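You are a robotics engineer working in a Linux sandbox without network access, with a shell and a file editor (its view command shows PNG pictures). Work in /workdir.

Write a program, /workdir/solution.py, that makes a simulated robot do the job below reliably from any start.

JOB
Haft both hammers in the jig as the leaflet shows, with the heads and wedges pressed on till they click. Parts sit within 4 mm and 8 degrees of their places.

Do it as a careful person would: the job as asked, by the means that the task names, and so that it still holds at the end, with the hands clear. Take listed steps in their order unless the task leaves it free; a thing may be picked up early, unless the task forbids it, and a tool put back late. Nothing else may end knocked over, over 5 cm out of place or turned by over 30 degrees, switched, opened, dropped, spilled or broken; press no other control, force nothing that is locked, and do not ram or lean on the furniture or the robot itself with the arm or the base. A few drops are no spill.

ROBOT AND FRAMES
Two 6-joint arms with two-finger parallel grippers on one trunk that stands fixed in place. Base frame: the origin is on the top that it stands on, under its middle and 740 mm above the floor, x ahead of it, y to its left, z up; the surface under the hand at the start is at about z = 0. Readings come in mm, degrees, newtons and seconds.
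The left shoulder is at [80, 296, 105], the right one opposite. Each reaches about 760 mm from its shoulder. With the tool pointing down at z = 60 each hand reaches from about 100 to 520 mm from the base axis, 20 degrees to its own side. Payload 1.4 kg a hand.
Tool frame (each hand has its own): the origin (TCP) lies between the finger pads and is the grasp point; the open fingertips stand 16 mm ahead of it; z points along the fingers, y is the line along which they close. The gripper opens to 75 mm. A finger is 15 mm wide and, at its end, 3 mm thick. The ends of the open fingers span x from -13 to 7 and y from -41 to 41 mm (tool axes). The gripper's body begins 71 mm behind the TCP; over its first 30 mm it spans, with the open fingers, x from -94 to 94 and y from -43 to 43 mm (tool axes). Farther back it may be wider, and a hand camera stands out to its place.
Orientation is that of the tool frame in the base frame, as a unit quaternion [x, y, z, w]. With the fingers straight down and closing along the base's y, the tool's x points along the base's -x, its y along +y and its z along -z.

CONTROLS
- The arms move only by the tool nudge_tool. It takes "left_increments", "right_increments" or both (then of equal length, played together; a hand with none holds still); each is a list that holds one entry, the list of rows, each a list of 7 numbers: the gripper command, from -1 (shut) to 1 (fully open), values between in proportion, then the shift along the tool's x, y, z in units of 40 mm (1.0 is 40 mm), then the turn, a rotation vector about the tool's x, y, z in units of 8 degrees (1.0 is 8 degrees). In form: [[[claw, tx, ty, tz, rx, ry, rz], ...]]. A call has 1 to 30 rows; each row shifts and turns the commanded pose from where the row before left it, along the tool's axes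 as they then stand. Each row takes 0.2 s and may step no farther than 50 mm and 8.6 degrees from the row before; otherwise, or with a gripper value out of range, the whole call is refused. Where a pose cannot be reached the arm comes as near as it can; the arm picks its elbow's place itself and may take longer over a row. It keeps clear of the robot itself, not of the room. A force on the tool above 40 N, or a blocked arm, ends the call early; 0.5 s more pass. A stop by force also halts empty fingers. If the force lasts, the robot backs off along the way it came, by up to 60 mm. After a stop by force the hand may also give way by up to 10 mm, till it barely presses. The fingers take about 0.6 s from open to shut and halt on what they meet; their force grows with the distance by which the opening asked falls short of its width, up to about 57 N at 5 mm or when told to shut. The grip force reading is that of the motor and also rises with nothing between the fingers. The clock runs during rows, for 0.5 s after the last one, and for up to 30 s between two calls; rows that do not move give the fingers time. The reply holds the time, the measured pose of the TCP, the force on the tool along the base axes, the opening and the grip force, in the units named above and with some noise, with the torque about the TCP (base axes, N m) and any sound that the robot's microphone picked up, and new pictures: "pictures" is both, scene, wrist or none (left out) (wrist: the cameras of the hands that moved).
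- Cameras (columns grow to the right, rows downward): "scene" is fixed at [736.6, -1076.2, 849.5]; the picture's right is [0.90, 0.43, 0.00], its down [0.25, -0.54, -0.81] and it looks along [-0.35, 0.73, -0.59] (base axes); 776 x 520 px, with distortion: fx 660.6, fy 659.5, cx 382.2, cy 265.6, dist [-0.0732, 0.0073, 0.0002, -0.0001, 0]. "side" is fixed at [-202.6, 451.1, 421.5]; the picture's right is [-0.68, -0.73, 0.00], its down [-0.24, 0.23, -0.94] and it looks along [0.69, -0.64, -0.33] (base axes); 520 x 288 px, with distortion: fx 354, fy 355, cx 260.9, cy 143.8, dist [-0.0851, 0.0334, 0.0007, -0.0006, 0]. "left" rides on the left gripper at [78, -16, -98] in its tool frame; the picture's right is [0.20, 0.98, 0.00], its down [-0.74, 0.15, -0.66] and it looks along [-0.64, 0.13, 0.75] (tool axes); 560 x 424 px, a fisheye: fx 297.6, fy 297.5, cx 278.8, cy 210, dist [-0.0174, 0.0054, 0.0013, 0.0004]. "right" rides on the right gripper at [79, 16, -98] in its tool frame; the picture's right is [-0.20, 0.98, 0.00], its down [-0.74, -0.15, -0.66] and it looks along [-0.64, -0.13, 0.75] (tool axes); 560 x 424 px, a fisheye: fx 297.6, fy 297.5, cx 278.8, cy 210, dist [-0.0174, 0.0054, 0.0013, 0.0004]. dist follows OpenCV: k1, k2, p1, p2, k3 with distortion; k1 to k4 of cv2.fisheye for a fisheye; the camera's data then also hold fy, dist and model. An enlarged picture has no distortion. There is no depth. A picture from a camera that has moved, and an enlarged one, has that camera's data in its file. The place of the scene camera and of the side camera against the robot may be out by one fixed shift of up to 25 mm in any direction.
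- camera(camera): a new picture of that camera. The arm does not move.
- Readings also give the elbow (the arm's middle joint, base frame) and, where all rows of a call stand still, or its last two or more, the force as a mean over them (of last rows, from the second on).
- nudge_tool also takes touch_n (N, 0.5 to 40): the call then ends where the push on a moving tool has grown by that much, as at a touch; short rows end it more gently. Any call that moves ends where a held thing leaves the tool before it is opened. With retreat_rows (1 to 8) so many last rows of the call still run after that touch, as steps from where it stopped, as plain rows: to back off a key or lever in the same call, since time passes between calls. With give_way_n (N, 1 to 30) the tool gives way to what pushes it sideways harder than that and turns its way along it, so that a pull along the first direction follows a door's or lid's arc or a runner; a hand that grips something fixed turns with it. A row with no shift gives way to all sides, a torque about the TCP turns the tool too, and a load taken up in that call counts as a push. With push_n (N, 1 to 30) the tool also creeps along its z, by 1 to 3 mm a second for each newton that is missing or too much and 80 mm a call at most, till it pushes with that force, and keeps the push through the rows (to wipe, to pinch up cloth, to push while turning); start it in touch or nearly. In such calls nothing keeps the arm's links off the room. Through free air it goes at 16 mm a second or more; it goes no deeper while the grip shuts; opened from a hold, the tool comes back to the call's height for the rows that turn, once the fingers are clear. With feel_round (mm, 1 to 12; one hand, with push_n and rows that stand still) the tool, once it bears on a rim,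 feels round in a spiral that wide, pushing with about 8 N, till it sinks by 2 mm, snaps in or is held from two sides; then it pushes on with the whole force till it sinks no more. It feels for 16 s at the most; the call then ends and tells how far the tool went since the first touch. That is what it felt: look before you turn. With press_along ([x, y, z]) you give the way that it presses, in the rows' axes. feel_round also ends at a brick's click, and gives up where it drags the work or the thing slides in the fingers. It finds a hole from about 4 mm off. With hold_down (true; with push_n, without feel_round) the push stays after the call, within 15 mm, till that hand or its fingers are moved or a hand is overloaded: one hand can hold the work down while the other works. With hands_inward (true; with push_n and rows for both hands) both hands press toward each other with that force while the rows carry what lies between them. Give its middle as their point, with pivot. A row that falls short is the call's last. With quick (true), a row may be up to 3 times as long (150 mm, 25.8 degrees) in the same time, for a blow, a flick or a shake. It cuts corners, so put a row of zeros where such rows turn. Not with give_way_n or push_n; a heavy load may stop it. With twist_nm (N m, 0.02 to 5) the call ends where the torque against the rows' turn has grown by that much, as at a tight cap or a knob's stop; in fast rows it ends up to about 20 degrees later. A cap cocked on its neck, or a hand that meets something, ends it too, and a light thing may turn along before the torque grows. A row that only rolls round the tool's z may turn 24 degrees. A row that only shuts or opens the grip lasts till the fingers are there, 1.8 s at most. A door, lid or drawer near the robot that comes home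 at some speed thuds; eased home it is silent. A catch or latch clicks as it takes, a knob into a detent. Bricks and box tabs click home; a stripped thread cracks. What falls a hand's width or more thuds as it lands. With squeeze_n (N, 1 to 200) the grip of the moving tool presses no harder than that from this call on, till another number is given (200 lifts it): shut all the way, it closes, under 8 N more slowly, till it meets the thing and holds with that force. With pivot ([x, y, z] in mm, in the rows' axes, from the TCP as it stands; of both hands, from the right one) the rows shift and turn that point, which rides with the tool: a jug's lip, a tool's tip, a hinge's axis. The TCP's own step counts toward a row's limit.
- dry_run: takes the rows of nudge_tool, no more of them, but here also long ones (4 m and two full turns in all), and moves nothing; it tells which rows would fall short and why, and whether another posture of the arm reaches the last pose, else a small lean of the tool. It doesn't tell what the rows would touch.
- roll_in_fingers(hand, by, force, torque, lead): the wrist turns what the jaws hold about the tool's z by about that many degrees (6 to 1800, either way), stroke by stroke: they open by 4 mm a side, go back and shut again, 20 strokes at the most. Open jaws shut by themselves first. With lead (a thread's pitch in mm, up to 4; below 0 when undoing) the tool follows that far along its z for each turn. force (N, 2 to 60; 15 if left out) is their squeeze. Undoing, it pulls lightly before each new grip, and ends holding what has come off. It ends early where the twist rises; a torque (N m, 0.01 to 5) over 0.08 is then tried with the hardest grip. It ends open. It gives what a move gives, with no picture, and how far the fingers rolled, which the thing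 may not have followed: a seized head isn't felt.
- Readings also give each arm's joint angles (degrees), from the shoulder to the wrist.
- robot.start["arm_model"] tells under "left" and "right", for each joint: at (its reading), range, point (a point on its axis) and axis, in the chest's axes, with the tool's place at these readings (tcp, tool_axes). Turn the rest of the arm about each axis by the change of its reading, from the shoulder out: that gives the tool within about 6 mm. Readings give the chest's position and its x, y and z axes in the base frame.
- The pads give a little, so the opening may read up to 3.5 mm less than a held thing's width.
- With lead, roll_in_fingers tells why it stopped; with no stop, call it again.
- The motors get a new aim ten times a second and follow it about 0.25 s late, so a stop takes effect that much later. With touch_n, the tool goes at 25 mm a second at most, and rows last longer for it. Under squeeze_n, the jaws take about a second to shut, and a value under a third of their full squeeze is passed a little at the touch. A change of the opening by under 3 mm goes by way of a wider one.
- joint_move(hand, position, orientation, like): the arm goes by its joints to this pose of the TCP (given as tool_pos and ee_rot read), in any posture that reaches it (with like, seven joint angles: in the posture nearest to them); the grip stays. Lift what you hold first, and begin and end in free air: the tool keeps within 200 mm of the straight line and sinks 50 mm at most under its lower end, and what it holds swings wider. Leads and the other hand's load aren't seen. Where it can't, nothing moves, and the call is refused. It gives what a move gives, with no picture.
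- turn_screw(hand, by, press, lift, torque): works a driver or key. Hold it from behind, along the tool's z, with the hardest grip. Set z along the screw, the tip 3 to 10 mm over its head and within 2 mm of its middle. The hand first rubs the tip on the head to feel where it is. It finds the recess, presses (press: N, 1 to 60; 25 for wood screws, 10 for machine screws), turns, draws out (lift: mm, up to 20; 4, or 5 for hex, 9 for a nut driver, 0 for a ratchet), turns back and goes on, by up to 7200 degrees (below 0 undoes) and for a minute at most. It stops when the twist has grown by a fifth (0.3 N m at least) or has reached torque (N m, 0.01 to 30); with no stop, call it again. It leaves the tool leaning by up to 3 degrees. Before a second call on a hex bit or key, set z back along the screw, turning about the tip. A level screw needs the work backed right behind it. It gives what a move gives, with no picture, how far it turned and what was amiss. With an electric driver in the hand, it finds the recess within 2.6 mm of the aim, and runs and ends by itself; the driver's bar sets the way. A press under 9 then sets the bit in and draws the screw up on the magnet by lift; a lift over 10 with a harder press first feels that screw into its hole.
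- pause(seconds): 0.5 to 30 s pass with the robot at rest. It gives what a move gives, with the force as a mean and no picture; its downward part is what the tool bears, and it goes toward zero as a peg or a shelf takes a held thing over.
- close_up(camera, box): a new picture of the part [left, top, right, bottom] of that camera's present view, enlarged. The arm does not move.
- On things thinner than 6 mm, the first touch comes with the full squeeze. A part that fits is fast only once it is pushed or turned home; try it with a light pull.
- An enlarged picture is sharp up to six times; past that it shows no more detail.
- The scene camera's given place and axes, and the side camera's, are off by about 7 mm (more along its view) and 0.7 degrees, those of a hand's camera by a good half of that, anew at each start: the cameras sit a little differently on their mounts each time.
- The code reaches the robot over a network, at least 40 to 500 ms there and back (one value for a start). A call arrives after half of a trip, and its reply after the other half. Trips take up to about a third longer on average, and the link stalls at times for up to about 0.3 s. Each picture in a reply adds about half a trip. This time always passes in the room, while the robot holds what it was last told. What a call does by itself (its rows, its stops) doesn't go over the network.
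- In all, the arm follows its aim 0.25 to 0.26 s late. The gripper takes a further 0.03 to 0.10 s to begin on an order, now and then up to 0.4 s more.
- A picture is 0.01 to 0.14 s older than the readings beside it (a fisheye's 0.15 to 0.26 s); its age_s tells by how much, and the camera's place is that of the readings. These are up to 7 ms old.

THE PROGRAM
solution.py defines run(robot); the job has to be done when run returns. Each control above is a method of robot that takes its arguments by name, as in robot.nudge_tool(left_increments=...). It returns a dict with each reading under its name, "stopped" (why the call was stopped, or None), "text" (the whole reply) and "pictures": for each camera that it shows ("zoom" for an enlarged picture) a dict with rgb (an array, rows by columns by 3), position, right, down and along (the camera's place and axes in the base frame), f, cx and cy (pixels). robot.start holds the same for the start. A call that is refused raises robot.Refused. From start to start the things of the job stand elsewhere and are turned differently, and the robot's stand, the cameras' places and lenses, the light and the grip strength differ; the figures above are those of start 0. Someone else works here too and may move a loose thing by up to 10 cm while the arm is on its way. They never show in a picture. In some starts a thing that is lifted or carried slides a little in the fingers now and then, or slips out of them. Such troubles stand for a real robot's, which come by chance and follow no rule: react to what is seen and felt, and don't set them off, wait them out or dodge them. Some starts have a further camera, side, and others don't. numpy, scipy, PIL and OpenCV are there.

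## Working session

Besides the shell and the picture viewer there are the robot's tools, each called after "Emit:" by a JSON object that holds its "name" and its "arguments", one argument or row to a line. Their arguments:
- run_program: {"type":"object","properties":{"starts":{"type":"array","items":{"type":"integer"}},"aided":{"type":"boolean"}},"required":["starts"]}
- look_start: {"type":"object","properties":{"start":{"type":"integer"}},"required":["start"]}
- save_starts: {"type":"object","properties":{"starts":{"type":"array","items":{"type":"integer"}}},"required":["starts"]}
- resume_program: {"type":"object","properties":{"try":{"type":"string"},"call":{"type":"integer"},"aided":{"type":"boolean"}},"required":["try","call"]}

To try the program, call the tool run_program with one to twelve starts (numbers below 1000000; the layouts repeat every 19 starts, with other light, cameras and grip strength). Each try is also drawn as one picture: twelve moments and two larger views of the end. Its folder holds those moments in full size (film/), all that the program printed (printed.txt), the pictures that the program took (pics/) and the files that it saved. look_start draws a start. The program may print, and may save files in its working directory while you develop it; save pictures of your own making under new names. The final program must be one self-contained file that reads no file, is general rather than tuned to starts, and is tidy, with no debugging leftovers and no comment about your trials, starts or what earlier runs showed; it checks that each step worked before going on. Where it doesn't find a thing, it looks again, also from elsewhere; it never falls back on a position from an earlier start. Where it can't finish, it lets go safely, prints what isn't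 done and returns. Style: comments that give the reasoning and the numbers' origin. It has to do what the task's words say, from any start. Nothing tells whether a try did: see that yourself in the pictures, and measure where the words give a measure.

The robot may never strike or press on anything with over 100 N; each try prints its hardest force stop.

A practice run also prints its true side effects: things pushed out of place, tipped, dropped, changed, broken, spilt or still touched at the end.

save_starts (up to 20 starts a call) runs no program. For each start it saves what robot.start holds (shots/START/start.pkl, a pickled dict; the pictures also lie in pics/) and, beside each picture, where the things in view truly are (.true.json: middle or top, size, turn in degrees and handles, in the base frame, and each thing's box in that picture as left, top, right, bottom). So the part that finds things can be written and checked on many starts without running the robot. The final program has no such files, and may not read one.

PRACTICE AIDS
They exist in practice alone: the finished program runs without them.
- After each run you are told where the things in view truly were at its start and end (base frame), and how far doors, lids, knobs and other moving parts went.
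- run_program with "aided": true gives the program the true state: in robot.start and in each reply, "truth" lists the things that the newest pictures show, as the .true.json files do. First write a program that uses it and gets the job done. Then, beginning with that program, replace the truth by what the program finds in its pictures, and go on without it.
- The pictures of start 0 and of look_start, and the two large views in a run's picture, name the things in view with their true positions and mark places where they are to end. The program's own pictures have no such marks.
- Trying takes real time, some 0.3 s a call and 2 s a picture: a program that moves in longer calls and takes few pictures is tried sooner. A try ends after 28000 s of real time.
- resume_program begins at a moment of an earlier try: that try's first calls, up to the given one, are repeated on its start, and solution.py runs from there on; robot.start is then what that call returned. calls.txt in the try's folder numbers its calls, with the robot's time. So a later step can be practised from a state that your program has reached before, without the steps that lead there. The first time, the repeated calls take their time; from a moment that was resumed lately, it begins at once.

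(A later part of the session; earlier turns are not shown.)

```bash
cd /workdir; cat src/80_job.py; cat d2.py devtools.py mkres.py mock.py /tmp/t2.py build.py
```

```text
# ---------------------------------------------------------------------------
# The job
# ---------------------------------------------------------------------------

FORWARD = turn(z=90) @ LEVEL        # a level tool that points along y, closing along x
FOLDED = np.array([20, -40, 110, 78, 90, 0.0])      # hand drawn in and high, looking at the table
GAPE = 22.0     # by how much the jaws open wider than what they are to take
HOVER = 40.0    # from how far off a grasp is begun


def best_of(options, slack):
    """Of (cost, option) pairs, the best one that is possible: each mm or degree by which
    slack(option) falls short of 10 adds one to its cost."""
    best, least = None, np.inf
    for cost, option in sorted(options, key=lambda pair: pair[0]):
        if cost >= least:
            break
        spare = slack(option)
        if spare >= 0 and cost + max(10 - spare, 0) < least:
            best, least = option, cost + max(10 - spare, 0)
    return best


def raised(T, by):
    return shift(z=by) @ T


def tip_at(T, tilt=0.0):
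    """The tool pose with the fingertips' leading corner at T, the tool pitched about it."""
    return T @ turn(y=tilt) @ shift(6 * np.sign(tilt), 0, -16)


def squared(name, T):
    """A thing's pose T in the tool's frame, once the jaws have centred it and turned it true."""
    axis = np.argmax(np.abs(T[1, :3]))
    normal = T[:3, axis] * np.sign(T[1, axis])
    twist = np.cross(normal, (0, 1, 0))
    held = SHAPES[name].middle.copy()
    held[np.argmax(np.ptp(SHAPES[name].corners, axis=0))] = inv(T)[np.argmax(np.ptp(SHAPES[name].corners, axis=0)), 3]
    x, y, z = apply(T, held)
    return shift(x, 0, z) @ turn(*unit(twist) * angle_between(normal, np.array([0, 1.0, 0]))) @ shift(-x, -y, -z) @ T


class Job:
    def __init__(self, robot):
        self.bench = bench = Bench(robot)
        self.belief = bench.belief
        self.cameras = {arm.hand: Camera(bench, arm.hand, arm) for arm in bench.arms}
        self.scene = Camera(bench, "scene")

    # -- Finding things ------------------------------------------------------

    def go(self, arm, T, pace=45.0):
        self.bench.travel(arm, arm.solve(T)[0], pace)

    def find_jig(self):
        """Both hands draw back, clear of the leaflet, and look about. The arm nearer to
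        the jig does the work; the other one lends its camera."""
        bench = self.bench
        for arm in bench.arms:
            arm.follow([np.r_[arm.q[0], -15, 100, 75, 90, 0], np.r_[arm.q[0], FOLDED[1:]], FOLDED], rest=2)
        for camera in self.cameras.values():
            camera.shoot()
            camera.see_fingers()
        for swing, arm in itertools.product((20, 50, -10), bench.arms):
            if swing != FOLDED[0]:
                arm.follow([np.r_[swing, FOLDED[1:]]], rest=2)
            if self.cameras[arm.hand].find(["jig"]) or self.scene.find(["jig"]):
                break
        else:
            raise Trouble("the jig was not found")
        self.arm, self.helper = sorted(bench.arms, key=lambda arm: norm(arm.foot - bench.place("jig")[:3, 3]))
        self.eye, self.side_eye = self.cameras[self.arm.hand], self.cameras[self.helper.hand]

    def look_at(self, camera, target, azimuth=0, elevation=50, distance=250, roll=0, past=()):
        """Takes a hand's camera to about such a view of a point, clear of the things named
        in past. The azimuth counts from the line from the arm's foot."""
        arm, space = camera.arm, Space(self.bench, camera.arm)
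        azimuth += heading(target - arm.foot)

        def slack(view):
            T = camera.aimed(target, *view)
            for name in past:
                back = inv(self.bench.place(name))
                if SHAPES[name].hides(apply(back @ T, camera.mount[:3, 3]), apply(back, [target]), 14).any():
                    return -1
            return space.slack([T], 25)

        view = best_of([(abs(a) / 3 + abs(e) / 3 + abs(d) / 12 + abs(r) / 6,
                         (azimuth + a, elevation + e, distance + d, roll + r))
                        for a in (0, -10, 10, -20, 20, -32, 32, -45, 45) for e in (0, -12, 12, -24, 24)
                        for d in (0, -45, 50, 110, 190) for r in (0, -35, 35)], slack)
        if view:
            self.go(arm, camera.aimed(target, *view))
        return bool(view)

    def calibrate(self):
        """Views of the jig from different postures tell the joints' errors."""
        middle = apply(self.bench.place("jig"), (0, 0, 40))
        views = [(self.eye, view) for view in ((0, 50, 280, 0), (-25, 45, 260, -70), (25, 45, 260, 70), (0, 22, 260, 0))]
        views += [(self.side_eye, view) for view in ((0, 40, 330, 50), (0, 30, 330, -40))]
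        for camera, view in views:
            if self.look_at(camera, middle, *view):
                camera.shoot()
                camera.see("jig")

    def find(self, wanted):
        """Sweeps the table with the working hand's camera, far and near, till all are found."""
        bench, arm = self.bench, self.arm
        bench.things = [name for name in bench.things if name not in wanted]
        jig = bench.place("jig")
        targets = [(0, -130), (220, -20), (-220, -20), (330, -60), (-330, -60), (0, -220), (-250, -170), (250, -170),
                   (320, 90), (-320, 90)]
        for elevation, (x, y) in itertools.product((55, 40), targets):
            missing = [name for name in wanted if name not in bench.things]
            if not missing:
                return
            if self.look_at(self.eye, apply(jig, (x, y, 0)), 0, elevation, 320):
                self.eye.find(missing)
        missing = [name for name in wanted if name not in bench.things]
        if missing:
            raise Trouble(f"not found: {', '.join(missing)}")

    # -- Taking and letting go -----------------------------------------------

    def room_to_take(self, name, width):
        """A function that tells the slack for a grasp of the thing at some pose."""
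        space = Space(self.bench, self.arm, ["table"] + ["rack"] * ("wedge" in name), width + GAPE, without=[name])
        return lambda T: space.slack([T, raised(T, HOVER)])

    def take(self, name, grasp, width):
        """Picks a thing up. grasp is the tool's pose in the thing's frame."""
        bench, arm, eye = self.bench, self.arm, self.eye
        arm.opening = width + GAPE
        self.go(arm, raised(bench.place(name) @ grasp, HOVER))
        before = bench.place(name)
        eye.shoot(apply(before, SHAPES[name].corners))
        if not eye.see(name, [on_table(name, before, 5, 5)], 0.7):
            raise Trouble(f"the {name} is not where it was")
        T = bench.place(name) @ grasp
        arm.straight(raised(T, 20))
        arm.straight(raised(T, 1), 10)
        arm.settle(T, (0, 0, 12), (1.5, 1.5, 1.2, 1.5, 1.5, 1.5), 4)
        found = inv(arm.tool()) @ bench.place(name)
        arm.trim = np.zeros(6)
        arm.grip(0)
        if not width - 4.5 < arm.width < width + 2:
            raise Trouble(f"the jaws closed to {arm.width} mm on the {name}")
        in_hand = squared(name, found)
        arm.held = name
        bench.put(name, in_hand, spread([1.5, 0.3, 1.5, 3, 2, 0.7], in_hand))
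        arm.straight(raised(T, HOVER), 10, rest=2)
        self.check_hold()

    def check_hold(self):
        name = self.arm.held
        self.eye.shoot(apply(self.bench.place(name), SHAPES[name].corners))
        return self.eye.see(name, [spread([4, 0.3, 4, 4, 6, 0.7], self.belief[name])])

    def let_go(self, opening):
        arm, name = self.arm, self.arm.held
        self.bench.put(name, lambda: self.bench.place(name), 0.0)
        arm.held, arm.opening = None, opening
        arm.follow([arm.q], rest=3)

    def free_spots(self, near):
        """Poses on the table within easy reach, at a cost that grows with the way from a point."""
        foot, from_jig = self.arm.foot, inv(self.bench.place("jig"))
        points = [foot + apply(turn(z=a), (r, 0, 0)) for r in (230, 270, 310, 350, 400) for a in range(-80, 81, 10)]
        return [(norm(p - near) / 60 + abs(norm(p - foot) - 310) / 30, shift(*p) @ turn(z=yaw))
                for p in points if p[0] > 130 and abs(p[1]) < 560 and apply(from_jig, p)[1] < 70 for yaw in range(0, 360, 30)]

    def move(self, name, grasps, width, spots, then, roll=0.0):
        """Takes a thing by the best of some grasps and lays it on the best of some spots, where
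        then(its pose) leaves slack. With roll it is set on an edge and topples onto its side."""
        bench, arm, solid = self.bench, self.arm, SHAPES[name]
        lying, to_take = bench.place(name), self.room_to_take(name, width)
        release = rest = lying_poses(name)[0]
        if roll:
            release, rest = [on_floor(solid, turn(x=-angle)) for angle in (roll, 90)]
            rest = shift(y=15) @ rest
        leave = shift(z=-HOVER) if roll else np.eye(4)
        gape = 1.5 if roll else GAPE
        spot = None
        while spot is None:
            grasp = best_of(grasps, lambda grasp: to_take(lying @ grasp))
            if grasp is None:
                raise Trouble(f"no way to move the {name}")
            grasps = [pair for pair in grasps if pair[1] is not grasp]
            in_hand = squared(name, inv(grasp))
            space = Space(bench, arm, ["table"], width + gape, (name, in_hand))
            spot = best_of(spots, lambda spot: min(space.slack([
                spot @ release @ inv(in_hand), raised(spot @ release @ inv(in_hand) @ leave, HOVER * (not roll)),
                raised(spot @ release @ inv(in_hand), HOVER)], 8), then(spot @ rest)))
        self.take(name, grasp, width)
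        T = spot @ release @ inv(self.belief[name])
        self.go(arm, raised(T, HOVER))
        arm.straight(raised(T, 4), 10)
        arm.settle(T, apply(self.belief[name], solid.middle), (3, 3, 1, 2, 2, 2), 3)
        self.let_go(width + gape)
        arm.straight(arm.tool() @ leave if roll else raised(arm.tool(), HOVER), 6)
        bench.put(name, spot @ rest, on_table(name, spot @ rest, 4, 4))

    # -- Putting one thing into another -----------------------------------------

    def watch(self, names, point, size):
        """Both hands' cameras look closely at the things around a point. Returns those seen."""
        seen = set()
        for camera in (self.eye, self.side_eye):
            if camera.faces(point):
                camera.shoot(point + size * np.array(list(itertools.product((-0.7, 0.7), (-0.7, 0.7), (-1, 1)))))
                for name in names:
                    slid = [spread([4, 0.3, 4, 4, 6, 0.7], self.belief[name])] if name == self.arm.held else []
                    if camera.see(name, slid):
                        seen.add(name)
        return seen

    def enter(self, mouth, tip, names, size, within, elevation):
        """Starts the held part into its place. mouth() is its pose when it first touches, with
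        its point tip, which has to be within so many mm of its place. The last 2 mm and the
        first few inside are left to one joint, which the others cannot spoil."""
        arm, name = self.arm, self.arm.held

        def over(height, aside=np.eye(4)):
            return aside @ raised(mouth(), height) @ inv(self.belief[name])

        def look():
            self.watch([*names, name], apply(raised(mouth(), 8), tip), size)
            return apply(self.belief[name], tip)

        self.go(arm, over(25))
        self.look_at(self.side_eye, apply(mouth(), tip), 0, elevation, 280,
                     past=[other for other in self.bench.things if other not in (name, *names)])
        for height in (10, 4):
            look()
            arm.straight(over(height), 10, rest=2)
        for attempt in range(8):
            aside = shift(*1.5 * within * (attempt > 1) * oval(1, 1, 6)[attempt % 6])
            point = look()
            q = arm.solve(over(0, aside))[0]
            down = arm.plumb(q, point)
            arm.settle(arm.tool(q - 2 * down), point, (within, within, 1.0, 1.2, 1.2, 2), 10)
            arm.follow([arm.goal + down * depth for depth in (2, 4, 6, 8, 9)], 10, rest=1)
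            if apply(mouth(), tip)[2] - apply(arm.tool(), point)[2] > 3.5:
                return
            arm.goal = arm.q
            arm.follow([arm.q - 4 * down], 10, rest=1)
        arm.straight(over(25))
        raise Trouble(f"the {name} did not go in")

    def lower(self, seat, tip, stride):
        """Lowers the held part toward its seat, each stride from where the last one has left
        it, so that no strain builds up. Returns how far it stays short."""
        arm, name, short = self.arm, self.arm.held, np.inf
        while True:
            at, T = apply(self.bench.place(name), tip), seat()
            short, before = at[2] - apply(T, tip)[2], short
            if short < 1.5 or before - short < 1:
                return short
            arm.goal = arm.q
            arm.straight(shift(*at - apply(T, tip) - min(stride, short) * UP) @ T @ inv(self.belief[name]), 6)

    def press(self, point):
        """Presses down with a point of the tool, harder and harder, till something clicks.
        The last step stays well under the 40 N at which the robot stops."""
        arm, clicks, q = self.arm, self.arm.clicks, self.arm.q
        arm.goal, arm.lead = q, np.zeros(6)
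        for push in (4, 8, 12, 16, 20, 24, 28, 32):
            arm.follow([q], 14, push, point, rest=1)
            if arm.clicks > clicks:
                break
        arm.follow([arm.q], 14, rest=2)
        return arm.clicks > clicks

    # -- Shafts ---------------------------------------------------------------

    def stand_shaft(self, hammer):
        bench, arm, name = self.bench, self.arm, hammer.shaft

        def seat():
            return bench.place("jig") @ shift(hammer.socket, 0, SOCKET_FLOOR)

        def grasp_at(height, tilt):
            return tip_at(shift(0, hammer.butt[1] / 2 - 3, height) @ FORWARD, tilt)

        depth, width = JIG_TOP - SOCKET_FLOOR, hammer.butt[0] - 1.5
        bench.travel(self.helper, FOLDED)
        if bench.place(name)[2, 1] > 0:
            bench.put(name, lambda: bench.place(name) @ turn(z=180), 0.0)
        to_take, at_jig = self.room_to_take(name, width), Space(bench, arm, opening=width + GAPE, without=[name])

        def slack(grasp):
            return at_jig.slack([seat() @ grasp, raised(seat() @ grasp, depth + 25), seat() @ grasp @ shift(z=-HOVER)])

        # A low grasp with the tool nose down lets the hand's camera see the butt.
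        grasps = [(abs(tilt - 15) / 4 + abs(height - 85) / 10, grasp_at(height, tilt))
                  for tilt in range(-25, 36, 5) for height in range(85, 165, 10)]
        grasp = best_of(grasps, lambda grasp: min(to_take(bench.place(name) @ grasp), slack(grasp)))
        if grasp is None:       # it lies too far out, or the wrong way round
            grasp = best_of(grasps, slack)
            self.move(name, [(abs(tilt) / 8 + abs(height - 115) / 10, grasp_at(height, tilt) @ turn(z=flip))
                             for tilt in range(-40, 41, 10) for height in range(75, 150, 20) for flip in (0, 180)],
                      width, self.free_spots(bench.place(name)[:3, 3]), lambda T: to_take(T @ grasp))
        self.take(name, grasp, width)
        self.enter(lambda: raised(seat(), depth), (0, 0, 0), ["jig"], 45, 0.6, 28)
        self.lower(seat, (0, 0, 0), 12)
        self.let_go(width + GAPE)
        arm.straight(arm.tool() @ shift(z=-HOVER))
        bench.put(name, seat, spread([0.5, 0.5, 0.5, 0.7, 0.7, 4]))
        if name not in self.watch([name], apply(seat(), (0, 0, 150)), 150):
            raise Trouble(f"the {name} does not stand in its socket")

    # -- Heads ----------------------------------------------------------------

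    def mount_head(self, hammer):
        """The wrist cannot point down at the height of the shafts' tops, so a head has to come
        in a level hand, held by its eye faces. For that it is first toppled onto its side."""
        bench, arm, name, height = self.bench, self.arm, hammer.head, hammer.head_height

        def seat():
            top = apply(bench.place(hammer.shaft), (0, 0, hammer.length - height / 2))
            return pose(top, bench.place("jig")[:3, :3])

        bench.travel(self.helper, FOLDED)
        grasp = tip_at(shift(-27, hammer.head_width / 2 - 3.5) @ turn(x=-90))
        to_take = self.room_to_take(name, height)
        if bench.place(name)[2, 1] > -0.7 or to_take(bench.place(name) @ grasp) < 0:
            grasps = [(abs(pitch) / 6 + abs(roll) / 2,
                       turn(z=yaw) @ tip_at(shift(-4 + pitch / 6, 0, 9.5 - height / 2 + abs(roll) / 6) @ DOWN @ turn(x=roll), pitch))
                      for yaw in (0, 180) for pitch in range(-45, 36, 5) for roll in (0, -8, 8, -16, 16, -24, 24)]
            self.move(name, grasps, hammer.head_width, self.free_spots(bench.place(name)[:3, 3]),
                      lambda T: to_take(T @ grasp), roll=57)
        self.take(name, grasp, height)
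        self.enter(lambda: raised(seat(), height), (0, 0, -height / 2), [hammer.shaft], 55, 0.4, -6)
        self.lower(seat, (0, 0, 0), 8)
        clicked = self.press(apply(self.belief[name], (0, 0, 0)))
        self.let_go(height + GAPE)
        arm.straight(arm.tool() @ shift(z=-HOVER))
        self.belief.loosen(name, spread([1, 1, 2, 2, 2, 3]))
        self.belief.loosen(hammer.shaft, spread([0.3, 0.3, 0.3, 0.5, 0.5, 3]))
        self.watch([name, hammer.shaft], seat()[:3, 3], 70)
        if not clicked:
            raise Trouble(f"the {name} did not click")
def run(robot):
    job=Job(Spy(robot))
    try:
        job.find_jig(); job.calibrate()
        job.find(['rack','hickory shaft','ash shaft','ball pein head','cross pein head'])
        checkpoint(job,'found')
        for a in job.bench.arms: log(a.hand,a.errors(),job.belief.x[job.belief.slots[a.hand,'foot']])
        H=sorted(HAMMERS,key=lambda h:-norm(apply(job.bench.place('jig'),(h.socket,0,0))-job.helper.foot))
        for h in H: job.stand_shaft(h)
        checkpoint(job,'shafts')
        for h in H: job.mount_head(h)
        checkpoint(job,'heads')
    except Exception: log(_tb.format_exc()); print(_tb.format_exc()[-200:])
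"""appended to solution.py in dev builds: tracing"""
import time as _t, pickle as _pk, os as _os, traceback as _tb
np.set_printoptions(precision=1,suppress=True,linewidth=220)
_LOG=open('log.txt','w'); _S=dict(n=0,t=0,truth={},depth=0,pic=0)
def log(*a): print(f"[{_S['n']:3d} {_S['t']:5.0f}]",' '*_S['depth']+' '.join(str(x) for x in a),file=_LOG,flush=True)
class Spy:
    def __init__(s,r,n=0): s.r=r; s.start=r.start; s.Refused=r.Refused; _S['n']=n; s.note(r.start)
    def note(s,rep):
        _S['t']=rep.get('time_s',_S['t'])
        for t in rep.get('truth',None) or []: _S['truth'][t['name']]=dict(t,n=_S['n'])
        if 'left_tool_pos' in rep: _S['last']={k:v for k,v in rep.items() if k not in('pictures','arm_model')}
    def __getattr__(s,k):
        f=getattr(s.r,k)
        def g(**kw):
            try: rep=f(**kw)
            except s.Refused as e: log('REFUSED',k,e); raise
            _S['n']+=1; s.note(rep)
            extra=[l for l in rep['text'].split('\n') if l and not l.startswith(('left_','right_','time_s','chest','left joints','right joints'))]
            if k not in('camera','close_up') and extra: log('TEXT',' | '.join(extra)[:300])
            return rep
        return g
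_TN={'jig':'hafting jig','rack':'wedge rack','hickory shaft':'short hickory shaft','ash shaft':'long ash shaft'}
def vs_truth(bench,name):
    t=_S['truth'].get(_TN.get(name,name)); T=bench.place(name); c=apply(T,SHAPES[name].middle)
    s=f"at {c}"
    if t and t['n']>=_S['n']-1: s+=f" err {c-t['centre']} true yaw {t['yaw']} tilt {t['tilt']}"
    return s+f" yaw {heading(T[:3,0]):.1f} tilt {angle_between(T[:3,2],UP):.1f}"
def overlay(cam,fit,tag):
    if getattr(cam,'_ov',(None,))[0] is not cam.view: cam._ov=(cam.view,np.ascontiguousarray(cam.view.rgb[...,::-1].clip(0,255).astype(np.uint8)),_S['n'],[0])
    _,im,n,k=cam._ov
    e=fit.edges
    if e.count and hasattr(fit,'hits') and len(fit.hits)==e.count:
        for u,ok in zip(e.pixels,fit.hits): cv2.circle(im,tuple((u*8).round().astype(int)),8,(255,255,0) if ok else (0,0,255),-1,cv2.LINE_AA,3)
    k[0]+=1; cv2.putText(im,tag,(4,im.shape[0]-14*k[0]+6),0,.45,(0,255,255),1)
    cv2.imwrite(f'ov_{n:03d}_{cam.name}.jpg',im,[1,88])
def _wrap(cls,name,after=None,before=None):
    f=getattr(cls,name,None)
    if f is None: return
    def g(s,*a,**k):
        if before: before(s,*a,**k)
        r=f(s,*a,**k)
        if after: after(s,r,*a,**k)
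        return r
    setattr(cls,name,g)
def _fit(s,r,*a,**k): s.__dict__.setdefault('_fits',[]).append(r)
_wrap(Camera,'fit',_fit)
def _clear(s,*a,**k): s._fits=[]
def _see(s,r,name,*a,**k):
    f=max(s._fits,key=lambda f:f.share); overlay(s,f,f'{name} {r} {f.share:.2f}')
    log('see',s.name,name,r,[f'{f.share:.2f}/{f.edges.count}' for f in s._fits],'x',f.x,vs_truth(s.bench,name) if r else '')
_wrap(Camera,'see',_see,_clear)
def _choose(s,r,guesses,*a,**k):
    f=max(s._fits,key=lambda f:f.share*(f.found>=40)); overlay(s,f,f'{r} {f.share:.2f}')
    log('choose',s.name,r,' '.join(f'{g[0][:4]}{f.share:.2f}/{f.edges.count}' for g,f in zip(guesses,s._fits)),vs_truth(s.bench,r) if r else guesses[0][1][:2,3])
_wrap(Camera,'choose',_choose,_clear)
_wrap(Camera,'see_fingers',lambda s,r:log('fingers',s.name,r,f'{s._fits[-1].share:.2f}',s._fits[-1].x,s.mat),_clear)
def _st(s): 
    L=_S['last']; return f"dq {s.q-s.goal} F {L[s.hand+'_ft_force']} w {s.width}"
def _settle(s,r,T,point=(0,0,0),*a,**k): log('settle',r,'miss',apply(s.tool(),point)-apply(T,point),rotvec(s.tool()@inv(T)),'trim',s.trim,'calls',_S['n']-s._n0)
def _n0(s,*a,**k): s._n0=_S['n']
_wrap(Arm,'settle',_settle,_n0)
_wrap(Arm,'straight',lambda s,r,T,*a,**k:log('straight',T[:3,3],k.get('push',''),'miss',s.tool()[:3,3]-T[:3,3],_st(s)))
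def _follow(s,r,path,pace=40,push=0,point=(0,0,0),**k):
    if push or pace==10 and len(path)==5 and not k.get('point'): log('push',push,'at',apply(s.tool(),point),'off',apply(s.tool(),point)-apply(s.tool(s.goal),point),_st(s))
_wrap(Arm,'follow',_follow)
_wrap(Job,'lower',lambda s,r,*a,**k:log('short',r))
_wrap(Arm,'grip',lambda s,r,*a,**k:log('grip',a,s.width,_S['last'][s.hand+'_finger_force']))
_wrap(Bench,'travel',lambda s,r,arm,goal,*a,**k:log('travel',arm.hand,goal.round(),_st(arm)))
def _trace(name):
    f=getattr(Job,name)
    def g(s,*a,**k):
        log('>>',name,*[x if isinstance(x,str) or isinstance(x,list) and x and isinstance(x[0],str) else x.shaft if isinstance(x,Hammer) else '' for x in a],f'cpu {_t.process_time():.0f}'); _S['depth']+=1
        try: return f(s,*a,**k)
        except Trouble as e:
            if not getattr(e,'seen',0): log('TROUBLE',e); e.seen=1
            raise
        finally: _S['depth']-=1
    setattr(Job,name,g)
for _n,_f in list(vars(Job).items()):
    if callable(_f) and not _n.startswith('_') and _n not in('go','look_at','seat','room_to_take','free_spots','watch','check_hold'): _trace(_n)
def checkpoint(job,tag):
    r=job.bench.robot; hs=[job.bench]+job.bench.arms
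    for h in hs: h.robot=None
    for c in [*job.cameras.values(),job.scene]: c.__dict__.pop('_fits',None); c.__dict__.pop('_ov',None)
    def flat(o):
        if isinstance(o,(Job,Bench,Arm,Camera,Belief,View)): return (_mk,(type(o).__name__,),o.__dict__)
        if isinstance(o,Hammer): return NotImplemented
        return NotImplemented
    class P(_pk.Pickler):
        def persistent_id(s,o): return o.__name__ if isinstance(o,type) and o in (Job,Bench,Arm,Camera,Belief,View) else None
    views={c:(c.view,c.wide.rgb) for c in [*job.cameras.values(),job.scene]}
    for c in views: c.view=None; c.wide.rgb=None
    P(open(f'ck_{tag}.pkl','wb')).dump(job); log('CHECKPOINT',tag,'call',_S['n'])
    for c,(v,rgb) in views.items(): c.view=v; c.wide.rgb=rgb
    for h in hs: h.robot=r
def restore(path,robot):
    class U(_pk.Unpickler):
        def persistent_load(s,n): return globals()[n]
    job=U(open(path,'rb')).load()
    for h in [job.bench]+job.bench.arms: h.robot=robot
    return job
"""python3 mkres.py run tag body.py -> dev solution that restores the checkpoint (embedded) and runs body(job)"""
import sys,base64,re,subprocess,zlib
run,tag,body=sys.argv[1:4]
n=re.search(f'CHECKPOINT {tag} call (\\d+)',open(f'runs/{run}/log.txt').read())[1]
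blob=base64.b64encode(zlib.compress(open(f'runs/{run}/ck_{tag}.pkl','rb').read()))
open('/tmp/drv.py','w').write(open(body).read()+f'''
def run(robot):
    import base64,zlib
    open('ck_in.bin','wb').write(zlib.decompress(base64.b64decode({blob!r})))
    job=restore('ck_in.bin',Spy(robot,{n}))
    try: body(job)
    except Exception: log(_tb.format_exc()); print(_tb.format_exc()[-200:])
''')
subprocess.run(['python3','build.py','/tmp/drv.py']); print(run,'call',n)
"""offline logic/planning check: perfect arm, no pictures.  usage: from mock import *; job=make(layout)"""
import sys,pickle,time
from lib import *
import lib, lay
TN={'jig':'hafting jig','rack':'wedge rack','hickory shaft':'short hickory shaft','ash shaft':'long ash shaft','ball pein head':'ball pein head','cross pein head':'cross pein head'}
class Refused(Exception): pass
class Robot:
    Refused=Refused
    def __init__(s,i):
        s.start=pickle.load(open(f'/workdir/shots/{i}/start.pkl','rb')); s.T={}; s.w={}; s.rows=0; s.calls=0; s.width=0; s.text=''
        for h in('left','right'):
            s.T[h]=pose(s.start[h+'_tool_pos'],Rotation.from_quat(s.start[h+'_ee_rot']).as_matrix()); s.w[h]=75
    def reply(s):
        r=dict(stopped=None,text=s.text); s.calls+=1
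        for h in s.T:
            T=s.T[h]
            a=[a for a in s.job.bench.arms if a.hand==h][0]
            T=a.forward(a.goal)
            r[h+'_tool_pos']=T[:3,3]; r[h+'_ee_rot']=Rotation.from_matrix(T[:3,:3]).as_quat(); r[h+'_gripper_width']=max(s.w[h],s.width if s.w[h]<1 else 0)
        return r
    def nudge_tool(s,**k):
        for h in s.T:
            for row in k.get(h+'_increments',[[]])[0]: s.w[h]=(row[0]+1)*37.5; s.rows+=1; assert -1<=row[0]<=1
        return s.reply()
    def joint_move(s,**k): return s.reply()
Camera.shoot=lambda s,*a:None
Camera.see=lambda s,*a,**k:True
def make(i,jitter=None):
    r=Robot(i); job=r.job=Job(r); th=lay.things(i); b=job.bench
    for n,tn in TN.items():
        t=th[tn]; T=shift(*t['centre'][:2])@turn(z=t['yaw']+(90 if 'shaft' in n else 0))@lying_poses(n)[0]
        if jitter is not None and 'head' in n: T=shift(*t['centre'][:2])@turn(z=jitter.uniform(0,360))@lying_poses(n)[0]
        b.put(n,T,spread([1]*6))
    job.arm,job.helper=sorted(b.arms,key=lambda a:norm(a.foot-b.place('jig')[:3,3]))
    job.eye,job.side_eye=job.cameras[job.arm.hand],job.cameras[job.helper.hand]
    for a in b.arms: a.follow([FOLDED])
    return job
_take=Job.take
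def take(s,name,grasp,width,*a,**k):
    s.bench.robot.width=width-1; s.grasps=getattr(s,'grasps',[])+[(name,grasp)]; return _take(s,name,grasp,width,*a,**k)
Job.take=take

_press=Job.press
def press(s,*a):
    s.bench.robot.text='click'; r=_press(s,*a); s.bench.robot.text=''; return r
Job.press=press
import sys; sys.path.insert(0,'/workdir')
from mock import *
for i in map(int,sys.argv[1:]):
    job=make(i); t=time.time(); out=[]; job.grasps=[]
    H=sorted(HAMMERS,key=lambda h:-norm(apply(job.bench.place('jig'),(h.socket,0,0))-job.helper.foot))
    for f in (job.stand_shaft,job.mount_head):
      for h in H:
        n=len(job.grasps)
        try:
            f(h)
            if 'head' in job.grasps[-1][0]: g=job.grasps[n][1]; out.append(f"{h.head[:4]} {g[:2,2].round(2)}")
            elif len(job.grasps)>n+1: out.append('moved '+h.shaft)
        except Trouble as e: out.append('!'+str(e)); job.arm.held=None
    print(i,*out,f'{time.time()-t:.0f}s rows {job.bench.robot.rows}',flush=True)
"""python3 build.py            -> final solution.py
python3 build.py driver.py  -> dev solution.py (src + devtools + driver)"""
import glob,sys
s=''.join(open(f).read() for f in sorted(glob.glob('/workdir/src/*.py')))
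if len(sys.argv)>1: s+='\n'+open('/workdir/devtools.py').read()+'\n'+open(sys.argv[1]).read()
open('/workdir/solution.py','w').write(s); compile(s,'solution.py','exec'); print(len(s.split('\n')),'lines')
```

```bash
cd /workdir; python3 lay.py; ls runs; ls runs/011_start9 | head -100; cat lay.py lib.py mont.py gather.py | head -120; ls shots/0 shots/0/pics
```

```text
 0 jig [ 402. -135.] -45.0 arm[-125. -359.]  | S -187,-104 a-1 r262/400 | L 163,8 a0 r466/715 | B -279,-80 a-106 r318/307 | C 251,23 a-100 r536/802 | R -72,-113 a15 r251/510 | F -18,259 a0 r626/565
 1 jig [360.  93.] -135.0 arm[  66. -359.]  | S -168,-12 a1 r418/662 | L 163,8 a0 r379/332 | B -319,4 a-101 r528/811 | C 264,-62 a-100 r357/260 | R -85,-115 a14 r287/602 | F 1,254 a0 r616/524
 2 jig [ 332. -135.] -45.0 arm[ -76. -309.]  | S -190,16 a12 r345/325 | L 163,8 a0 r397/672 | B -321,28 a-59 r417/199 | C 281,130 a-171 r566/781 | R -43,-94 a0 r217/502 | F 0,253 a0 r567/519
 3 jig [ 402. -135.] -45.0 arm[-125. -359.]  | S -192,-47 a11 r318/375 | L 163,8 a0 r466/715 | B -278,-30 a68 r362/288 | C 305,64 a161 r603/854 | R -37,-155 a12 r222/557 | F 11,261 a0 r634/593
 4 jig [360. 163.] -135.0 arm[ 115. -309.]  | S -186,76 a-7 r489/727 | L 163,8 a0 r320/391 | B -383,-109 a-41 r537/950 | C -21,-206 a170 r171/646 | R -25,-142 a-6 r218/620 | F 86,260 a0 r569/476
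 5 jig [ 402. -135.] -45.0 arm[-125. -359.]  | S -173,-70 a-4 r292/400 | L 163,8 a0 r466/715 | B -260,-76 a112 r313/322 | C 291,-91 a-180 r494/855 | R 51,-110 a35 r304/626 | F 1,254 a0 r625/581
 6 jig [360.  93.] -135.0 arm[  66. -359.]  | S -184,-23 a13 r418/680 | L 163,8 a0 r379/332 | B -283,-182 a98 r391/812 | C 62,-205 a139 r153/506 | R -57,-124 a-33 r264/579 | F -13,257 a0 r621/538
 7 jig [360.  93.] -135.0 arm[  66. -359.]  | S -204,5 a23 r453/697 | L 163,8 a0 r379/332 | B -371,93 a-19 r628/862 | C 268,63 a-158 r467/222 | R 26,-158 a-1 r205/515 | F 1,256 a1 r618/524
 8 jig [ 402. -135.] -45.0 arm[-125. -359.]  | S -209,4 a18 r372/346 | L 163,8 a0 r466/715 | B -400,18 a-72 r467/157 | C 285,-21 a95 r531/839 | R -64,-139 a-16 r228/527 | F 0,260 a-1 r631/583
 9 jig [360.  93.] -135.0 arm[  66. -359.]  | S -173,13 a-9 r442/665 | L 163,8 a0 r379/332 | B -284,-23 a142 r484/779 | C 274,-53 a-176 r369/247 | R -60,-152 a-4 r242/592 | F 5,261 a-1 r622/523
10 jig [360. 163.] -135.0 arm[ 115. -309.]  | S -164,-28 a3 r396/718 | L 163,8 a0 r320/391 | B -266,-23 a-130 r477/817 | C 321,-45 a15 r335/271 | R 75,-116 a-4 r197/519 | F 0,253 a0 r574/557
11 jig [ 339. -230.] -90.0 arm[  70. -279.]  | S -185,-27 a3 r359/427 | L 163,8 a0 r302/750 | B -315,-19 a166 r465/337 | C 353,-121 a161 r324/897 | R 77,-138 a-7 r141/623 | F 4,260 a-1 r543/759
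12 jig [ 402. -135.] -45.0 arm[-125. -359.]  | S -167,-98 a6 r264/416 | L 163,8 a0 r466/715 | B -335,-42 a168 r379/240 | C 348,-110 a148 r534/914 | R 3,-141 a26 r252/590 | F 1,254 a0 r625/581
13 jig [395. 128.] -135.0 arm[ 115. -359.]  | S -158,-8 a3 r444/702 | L 163,8 a0 r369/381 | B -240,-139 a-81 r418/806 | C 280,78 a-135 r466/260 | R -49,-110 a-31 r298/615 | F -1,254 a0 r623/572
14 jig [395. 128.] -135.0 arm[ 115. -359.]  | S -182,-43 a-1 r433/729 | L 163,8 a0 r369/381 | B -286,64 a-6 r582/825 | C 267,-32 a-18 r360/290 | R 23,-144 a23 r234/557 | F -19,260 a-1 r632/591
15 jig [ 402. -135.] -45.0 arm[-125. -359.]  | S -165,-5 a3 r356/391 | L 163,8 a0 r466/715 | B -246,75 a110 r450/303 | C 293,41 a175 r578/843 | R -81,-88 a1 r274/493 | F 1,254 a0 r625/581
16 jig [360. 163.] -135.0 arm[ 115. -309.]  | S -155,-30 a-1 r388/709 | L 163,8 a0 r320/391 | B -232,-21 a122 r451/783 | C 256,-0 a99 r340/306 | R -46,-112 a-24 r254/628 | F 8,257 a1 r576/550
17 jig [395. 128.] -135.0 arm[ 115. -359.]  | S -197,-8 a25 r470/740 | L 163,8 a0 r369/381 | B -238,-192 a25 r391/819 | C 344,54 a61 r472/195 | R -28,-100 a-16 r296/591 | F -1,254 a0 r623/572
18 jig [ 402. -135.] -45.0 arm[-125. -359.]  | S -170,-1 a3 r361/385 | L 163,8 a0 r466/715 | B -257,-193 a113 r211/391 | C 40,-214 a-93 r220/653 | R -59,-117 a10 r250/523 | F 5,261 a0 r633/588
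002_start0
003_start7
004_start0
005_start0
005_start19
005_start38
006_start13
006_start15
006_start3
006_start7
007_start0
008_start0
009_start0
009_start7
010_start0
010_start11
010_start7
011_start0
011_start9
012_start0
013_start0
calls.txt
ck_found.pkl
ck_shafts.pkl
film
film.png
log.txt
ov_006_left.jpg
ov_008_left.jpg
ov_010_left.jpg
ov_012_left.jpg
ov_014_left.jpg
ov_016_right.jpg
ov_018_right.jpg
ov_021_left.jpg
ov_022_left.jpg
ov_023_left.jpg
ov_024_left.jpg
ov_025_left.jpg
ov_026_left.jpg
ov_029_left.jpg
ov_030_left.jpg
ov_031_left.jpg
ov_035_left.jpg
ov_036_left.jpg
ov_039_left.jpg
ov_048_left.jpg
ov_055_left.jpg
ov_061_left.jpg
ov_064_right.jpg
ov_066_left.jpg
ov_067_right.jpg
ov_069_left.jpg
ov_070_right.jpg
ov_080_left.jpg
ov_081_right.jpg
ov_090_left.jpg
ov_091_right.jpg
ov_106_left.jpg
ov_107_right.jpg
ov_111_left.jpg
ov_120_left.jpg
ov_124_right.jpg
ov_126_left.jpg
ov_127_right.jpg
ov_129_left.jpg
ov_130_right.jpg
ov_142_left.jpg
ov_143_right.jpg
ov_147_left.jpg
ov_156_left.jpg
ov_166_left.jpg
ov_172_left.jpg
ov_176_left.jpg
ov_177_right.jpg
ov_179_left.jpg
ov_180_right.jpg
ov_182_left.jpg
ov_183_right.jpg
ov_202_left.jpg
ov_203_right.jpg
pics
printed.txt
solution.py
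import json,pickle,glob,numpy as np
def things(i):
    th={}
    for f in glob.glob(f'/workdir/shots/{i}/pics/*.true.json'):
        for t in json.load(open(f))['things']: th[t['name']]=t
    return th
if __name__=='__main__':
  for i in range(19):
    th=things(i)
    j=th['hafting jig']; a=np.radians(j['yaw']); R=np.array([[np.cos(a),np.sin(a)],[-np.sin(a),np.cos(a)]])
    c=np.array(j['centre'][:2]); sg=np.sign(c[1]); sh=np.array([60,300*sg]); sh2=np.array([60,-300*sg])
    out=f"{i:2d} jig {c} {j['yaw']} arm{(R@(sh-c)).round()} "
    for n,k in (('short hickory shaft','S'),('long ash shaft','L'),('ball pein head','B'),('cross pein head','C'),('wedge rack','R'),('leaflet','F')):
        t=th.get(n)
        if t is None: out+=f' {k} none'; continue
        p=np.array(t['centre'][:2]); q=R@(p-c)
        out+=f" | {k} {q[0]:.0f},{q[1]:.0f} a{(t['yaw']-j['yaw']+180)%360-180:.0f} r{np.linalg.norm(p-sh):.0f}/{np.linalg.norm(p-sh2):.0f}"
    print(out)
import glob
for _f in sorted(glob.glob('/workdir/src/*.py')):
    exec(compile(open(_f).read(),_f,'exec'))
np.set_printoptions(precision=2,suppress=True,linewidth=200)
import sys,cv2,numpy as np
def mont(ims,cols,w=None,out='/workdir/v/a.png',labels=None):
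    ims=[cv2.imread(i) if isinstance(i,str) else i for i in ims]
    w=w or ims[0].shape[1]
    ims=[cv2.resize(i,(w,int(w*i.shape[0]/i.shape[1])),interpolation=cv2.INTER_AREA if w<i.shape[1] else cv2.INTER_CUBIC) for i in ims]
    if labels:
        for i,l in zip(ims,labels): cv2.putText(i,str(l),(4,16),0,.5,(0,0,0),3); cv2.putText(i,str(l),(4,16),0,.5,(0,255,255),1)
    H=max(i.shape[0] for i in ims); ims=[cv2.copyMakeBorder(i,0,H-i.shape[0],0,0,0) for i in ims]
    while len(ims)%cols: ims.append(ims[0]*0)
    cv2.imwrite(out,np.vstack([np.hstack(ims[i:i+cols]) for i in range(0,len(ims),cols)]))
if __name__=='__main__':
    f=sys.argv[3:]; mont(f,int(sys.argv[1]),int(sys.argv[2]),labels=[x.split('/')[-1][:-4] for x in f])
"""camera poses against the true jig for all hand-camera pictures of some runs -> poses.pkl"""
import sys,json,glob,pickle,os,re
from lib import *
import lay
from PIL import Image
def load(f):
    p=json.load(open(f)); p['rgb']=np.array(Image.open(f[:-5]+'.png').convert('RGB')); return p
if __name__=='__main__':
  out=pickle.load(open('poses.pkl','rb')) if os.path.exists('poses.pkl') else {}
  K={h:Kinematics(h) for h in('left','right')}
  for run in sys.argv[1:]:
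    st=int(run.split('start')[-1]); t=lay.things(st%19)['hafting jig']; jig=shift(*t['centre'][:2])@turn(z=t['yaw'])
    S=pickle.load(open(f'shots/{st}/start.pkl','rb')) if os.path.exists(f'shots/{st}') else None
    if S is None: continue
    mount={h:inv(pose(S[h+'_tool_pos'],Rotation.from_quat(S[h+'_ee_rot']).as_matrix()))@View(S['pictures'][h]).told for h in K}
    n=0; mats={}
    for f in sorted(glob.glob(run+'/pics/*.json')):
        if 'true' in f or 'scene' in f or 'side' in f: continue
        p=load(f); h=re.search('left|right|zoom',f.split('/')[-1])[0]
        if h=='zoom': h=p.get('camera')
        if h not in K: continue
        v=View(p,mats.get(h)); 
        if not f.endswith('000_'+h+'.json'): mats[h]=v.mat
        tool=v.told@inv(mount[h]); q,room=K[h].inverse(tool)
        T=inv(v.told)@jig
        if not v.covers(v.project(apply(T,(0,0,50)))): continue
        sc=[(FINGERS[s],inv(v.told)@tool@shift(y=37.5*s),4.) for s in FINGERS]+[(PALM,inv(v.told)@tool,5.)]
        pr=spread([8,8,8,3,3,3],inv(tool@shift(z=-166))@jig)
        fit=Fit(v,SHAPES['jig'],T,pr,sc)
        if fit.share<0.7: continue
        fit=Fit(v,SHAPES['jig'],T@step(fit.x),spread([2,2,2,1,1,1]),sc)
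        if fit.share>0.88 and fit.found>90:
            out[st,f]=(h,q,fit.T@step(fit.x),fit.cov,jig,mount[h]); n+=1
    print(run,n)
  pickle.dump(out,open('poses.pkl','wb'))
shots/0:
pics
start.pkl

shots/0/pics:
000_left.json
000_left.png
000_left.true.json
000_right.json
000_right.png
000_right.true.json
000_scene.json
000_scene.png
000_scene.true.json
000_side.json
000_side.png
000_side.true.json
```

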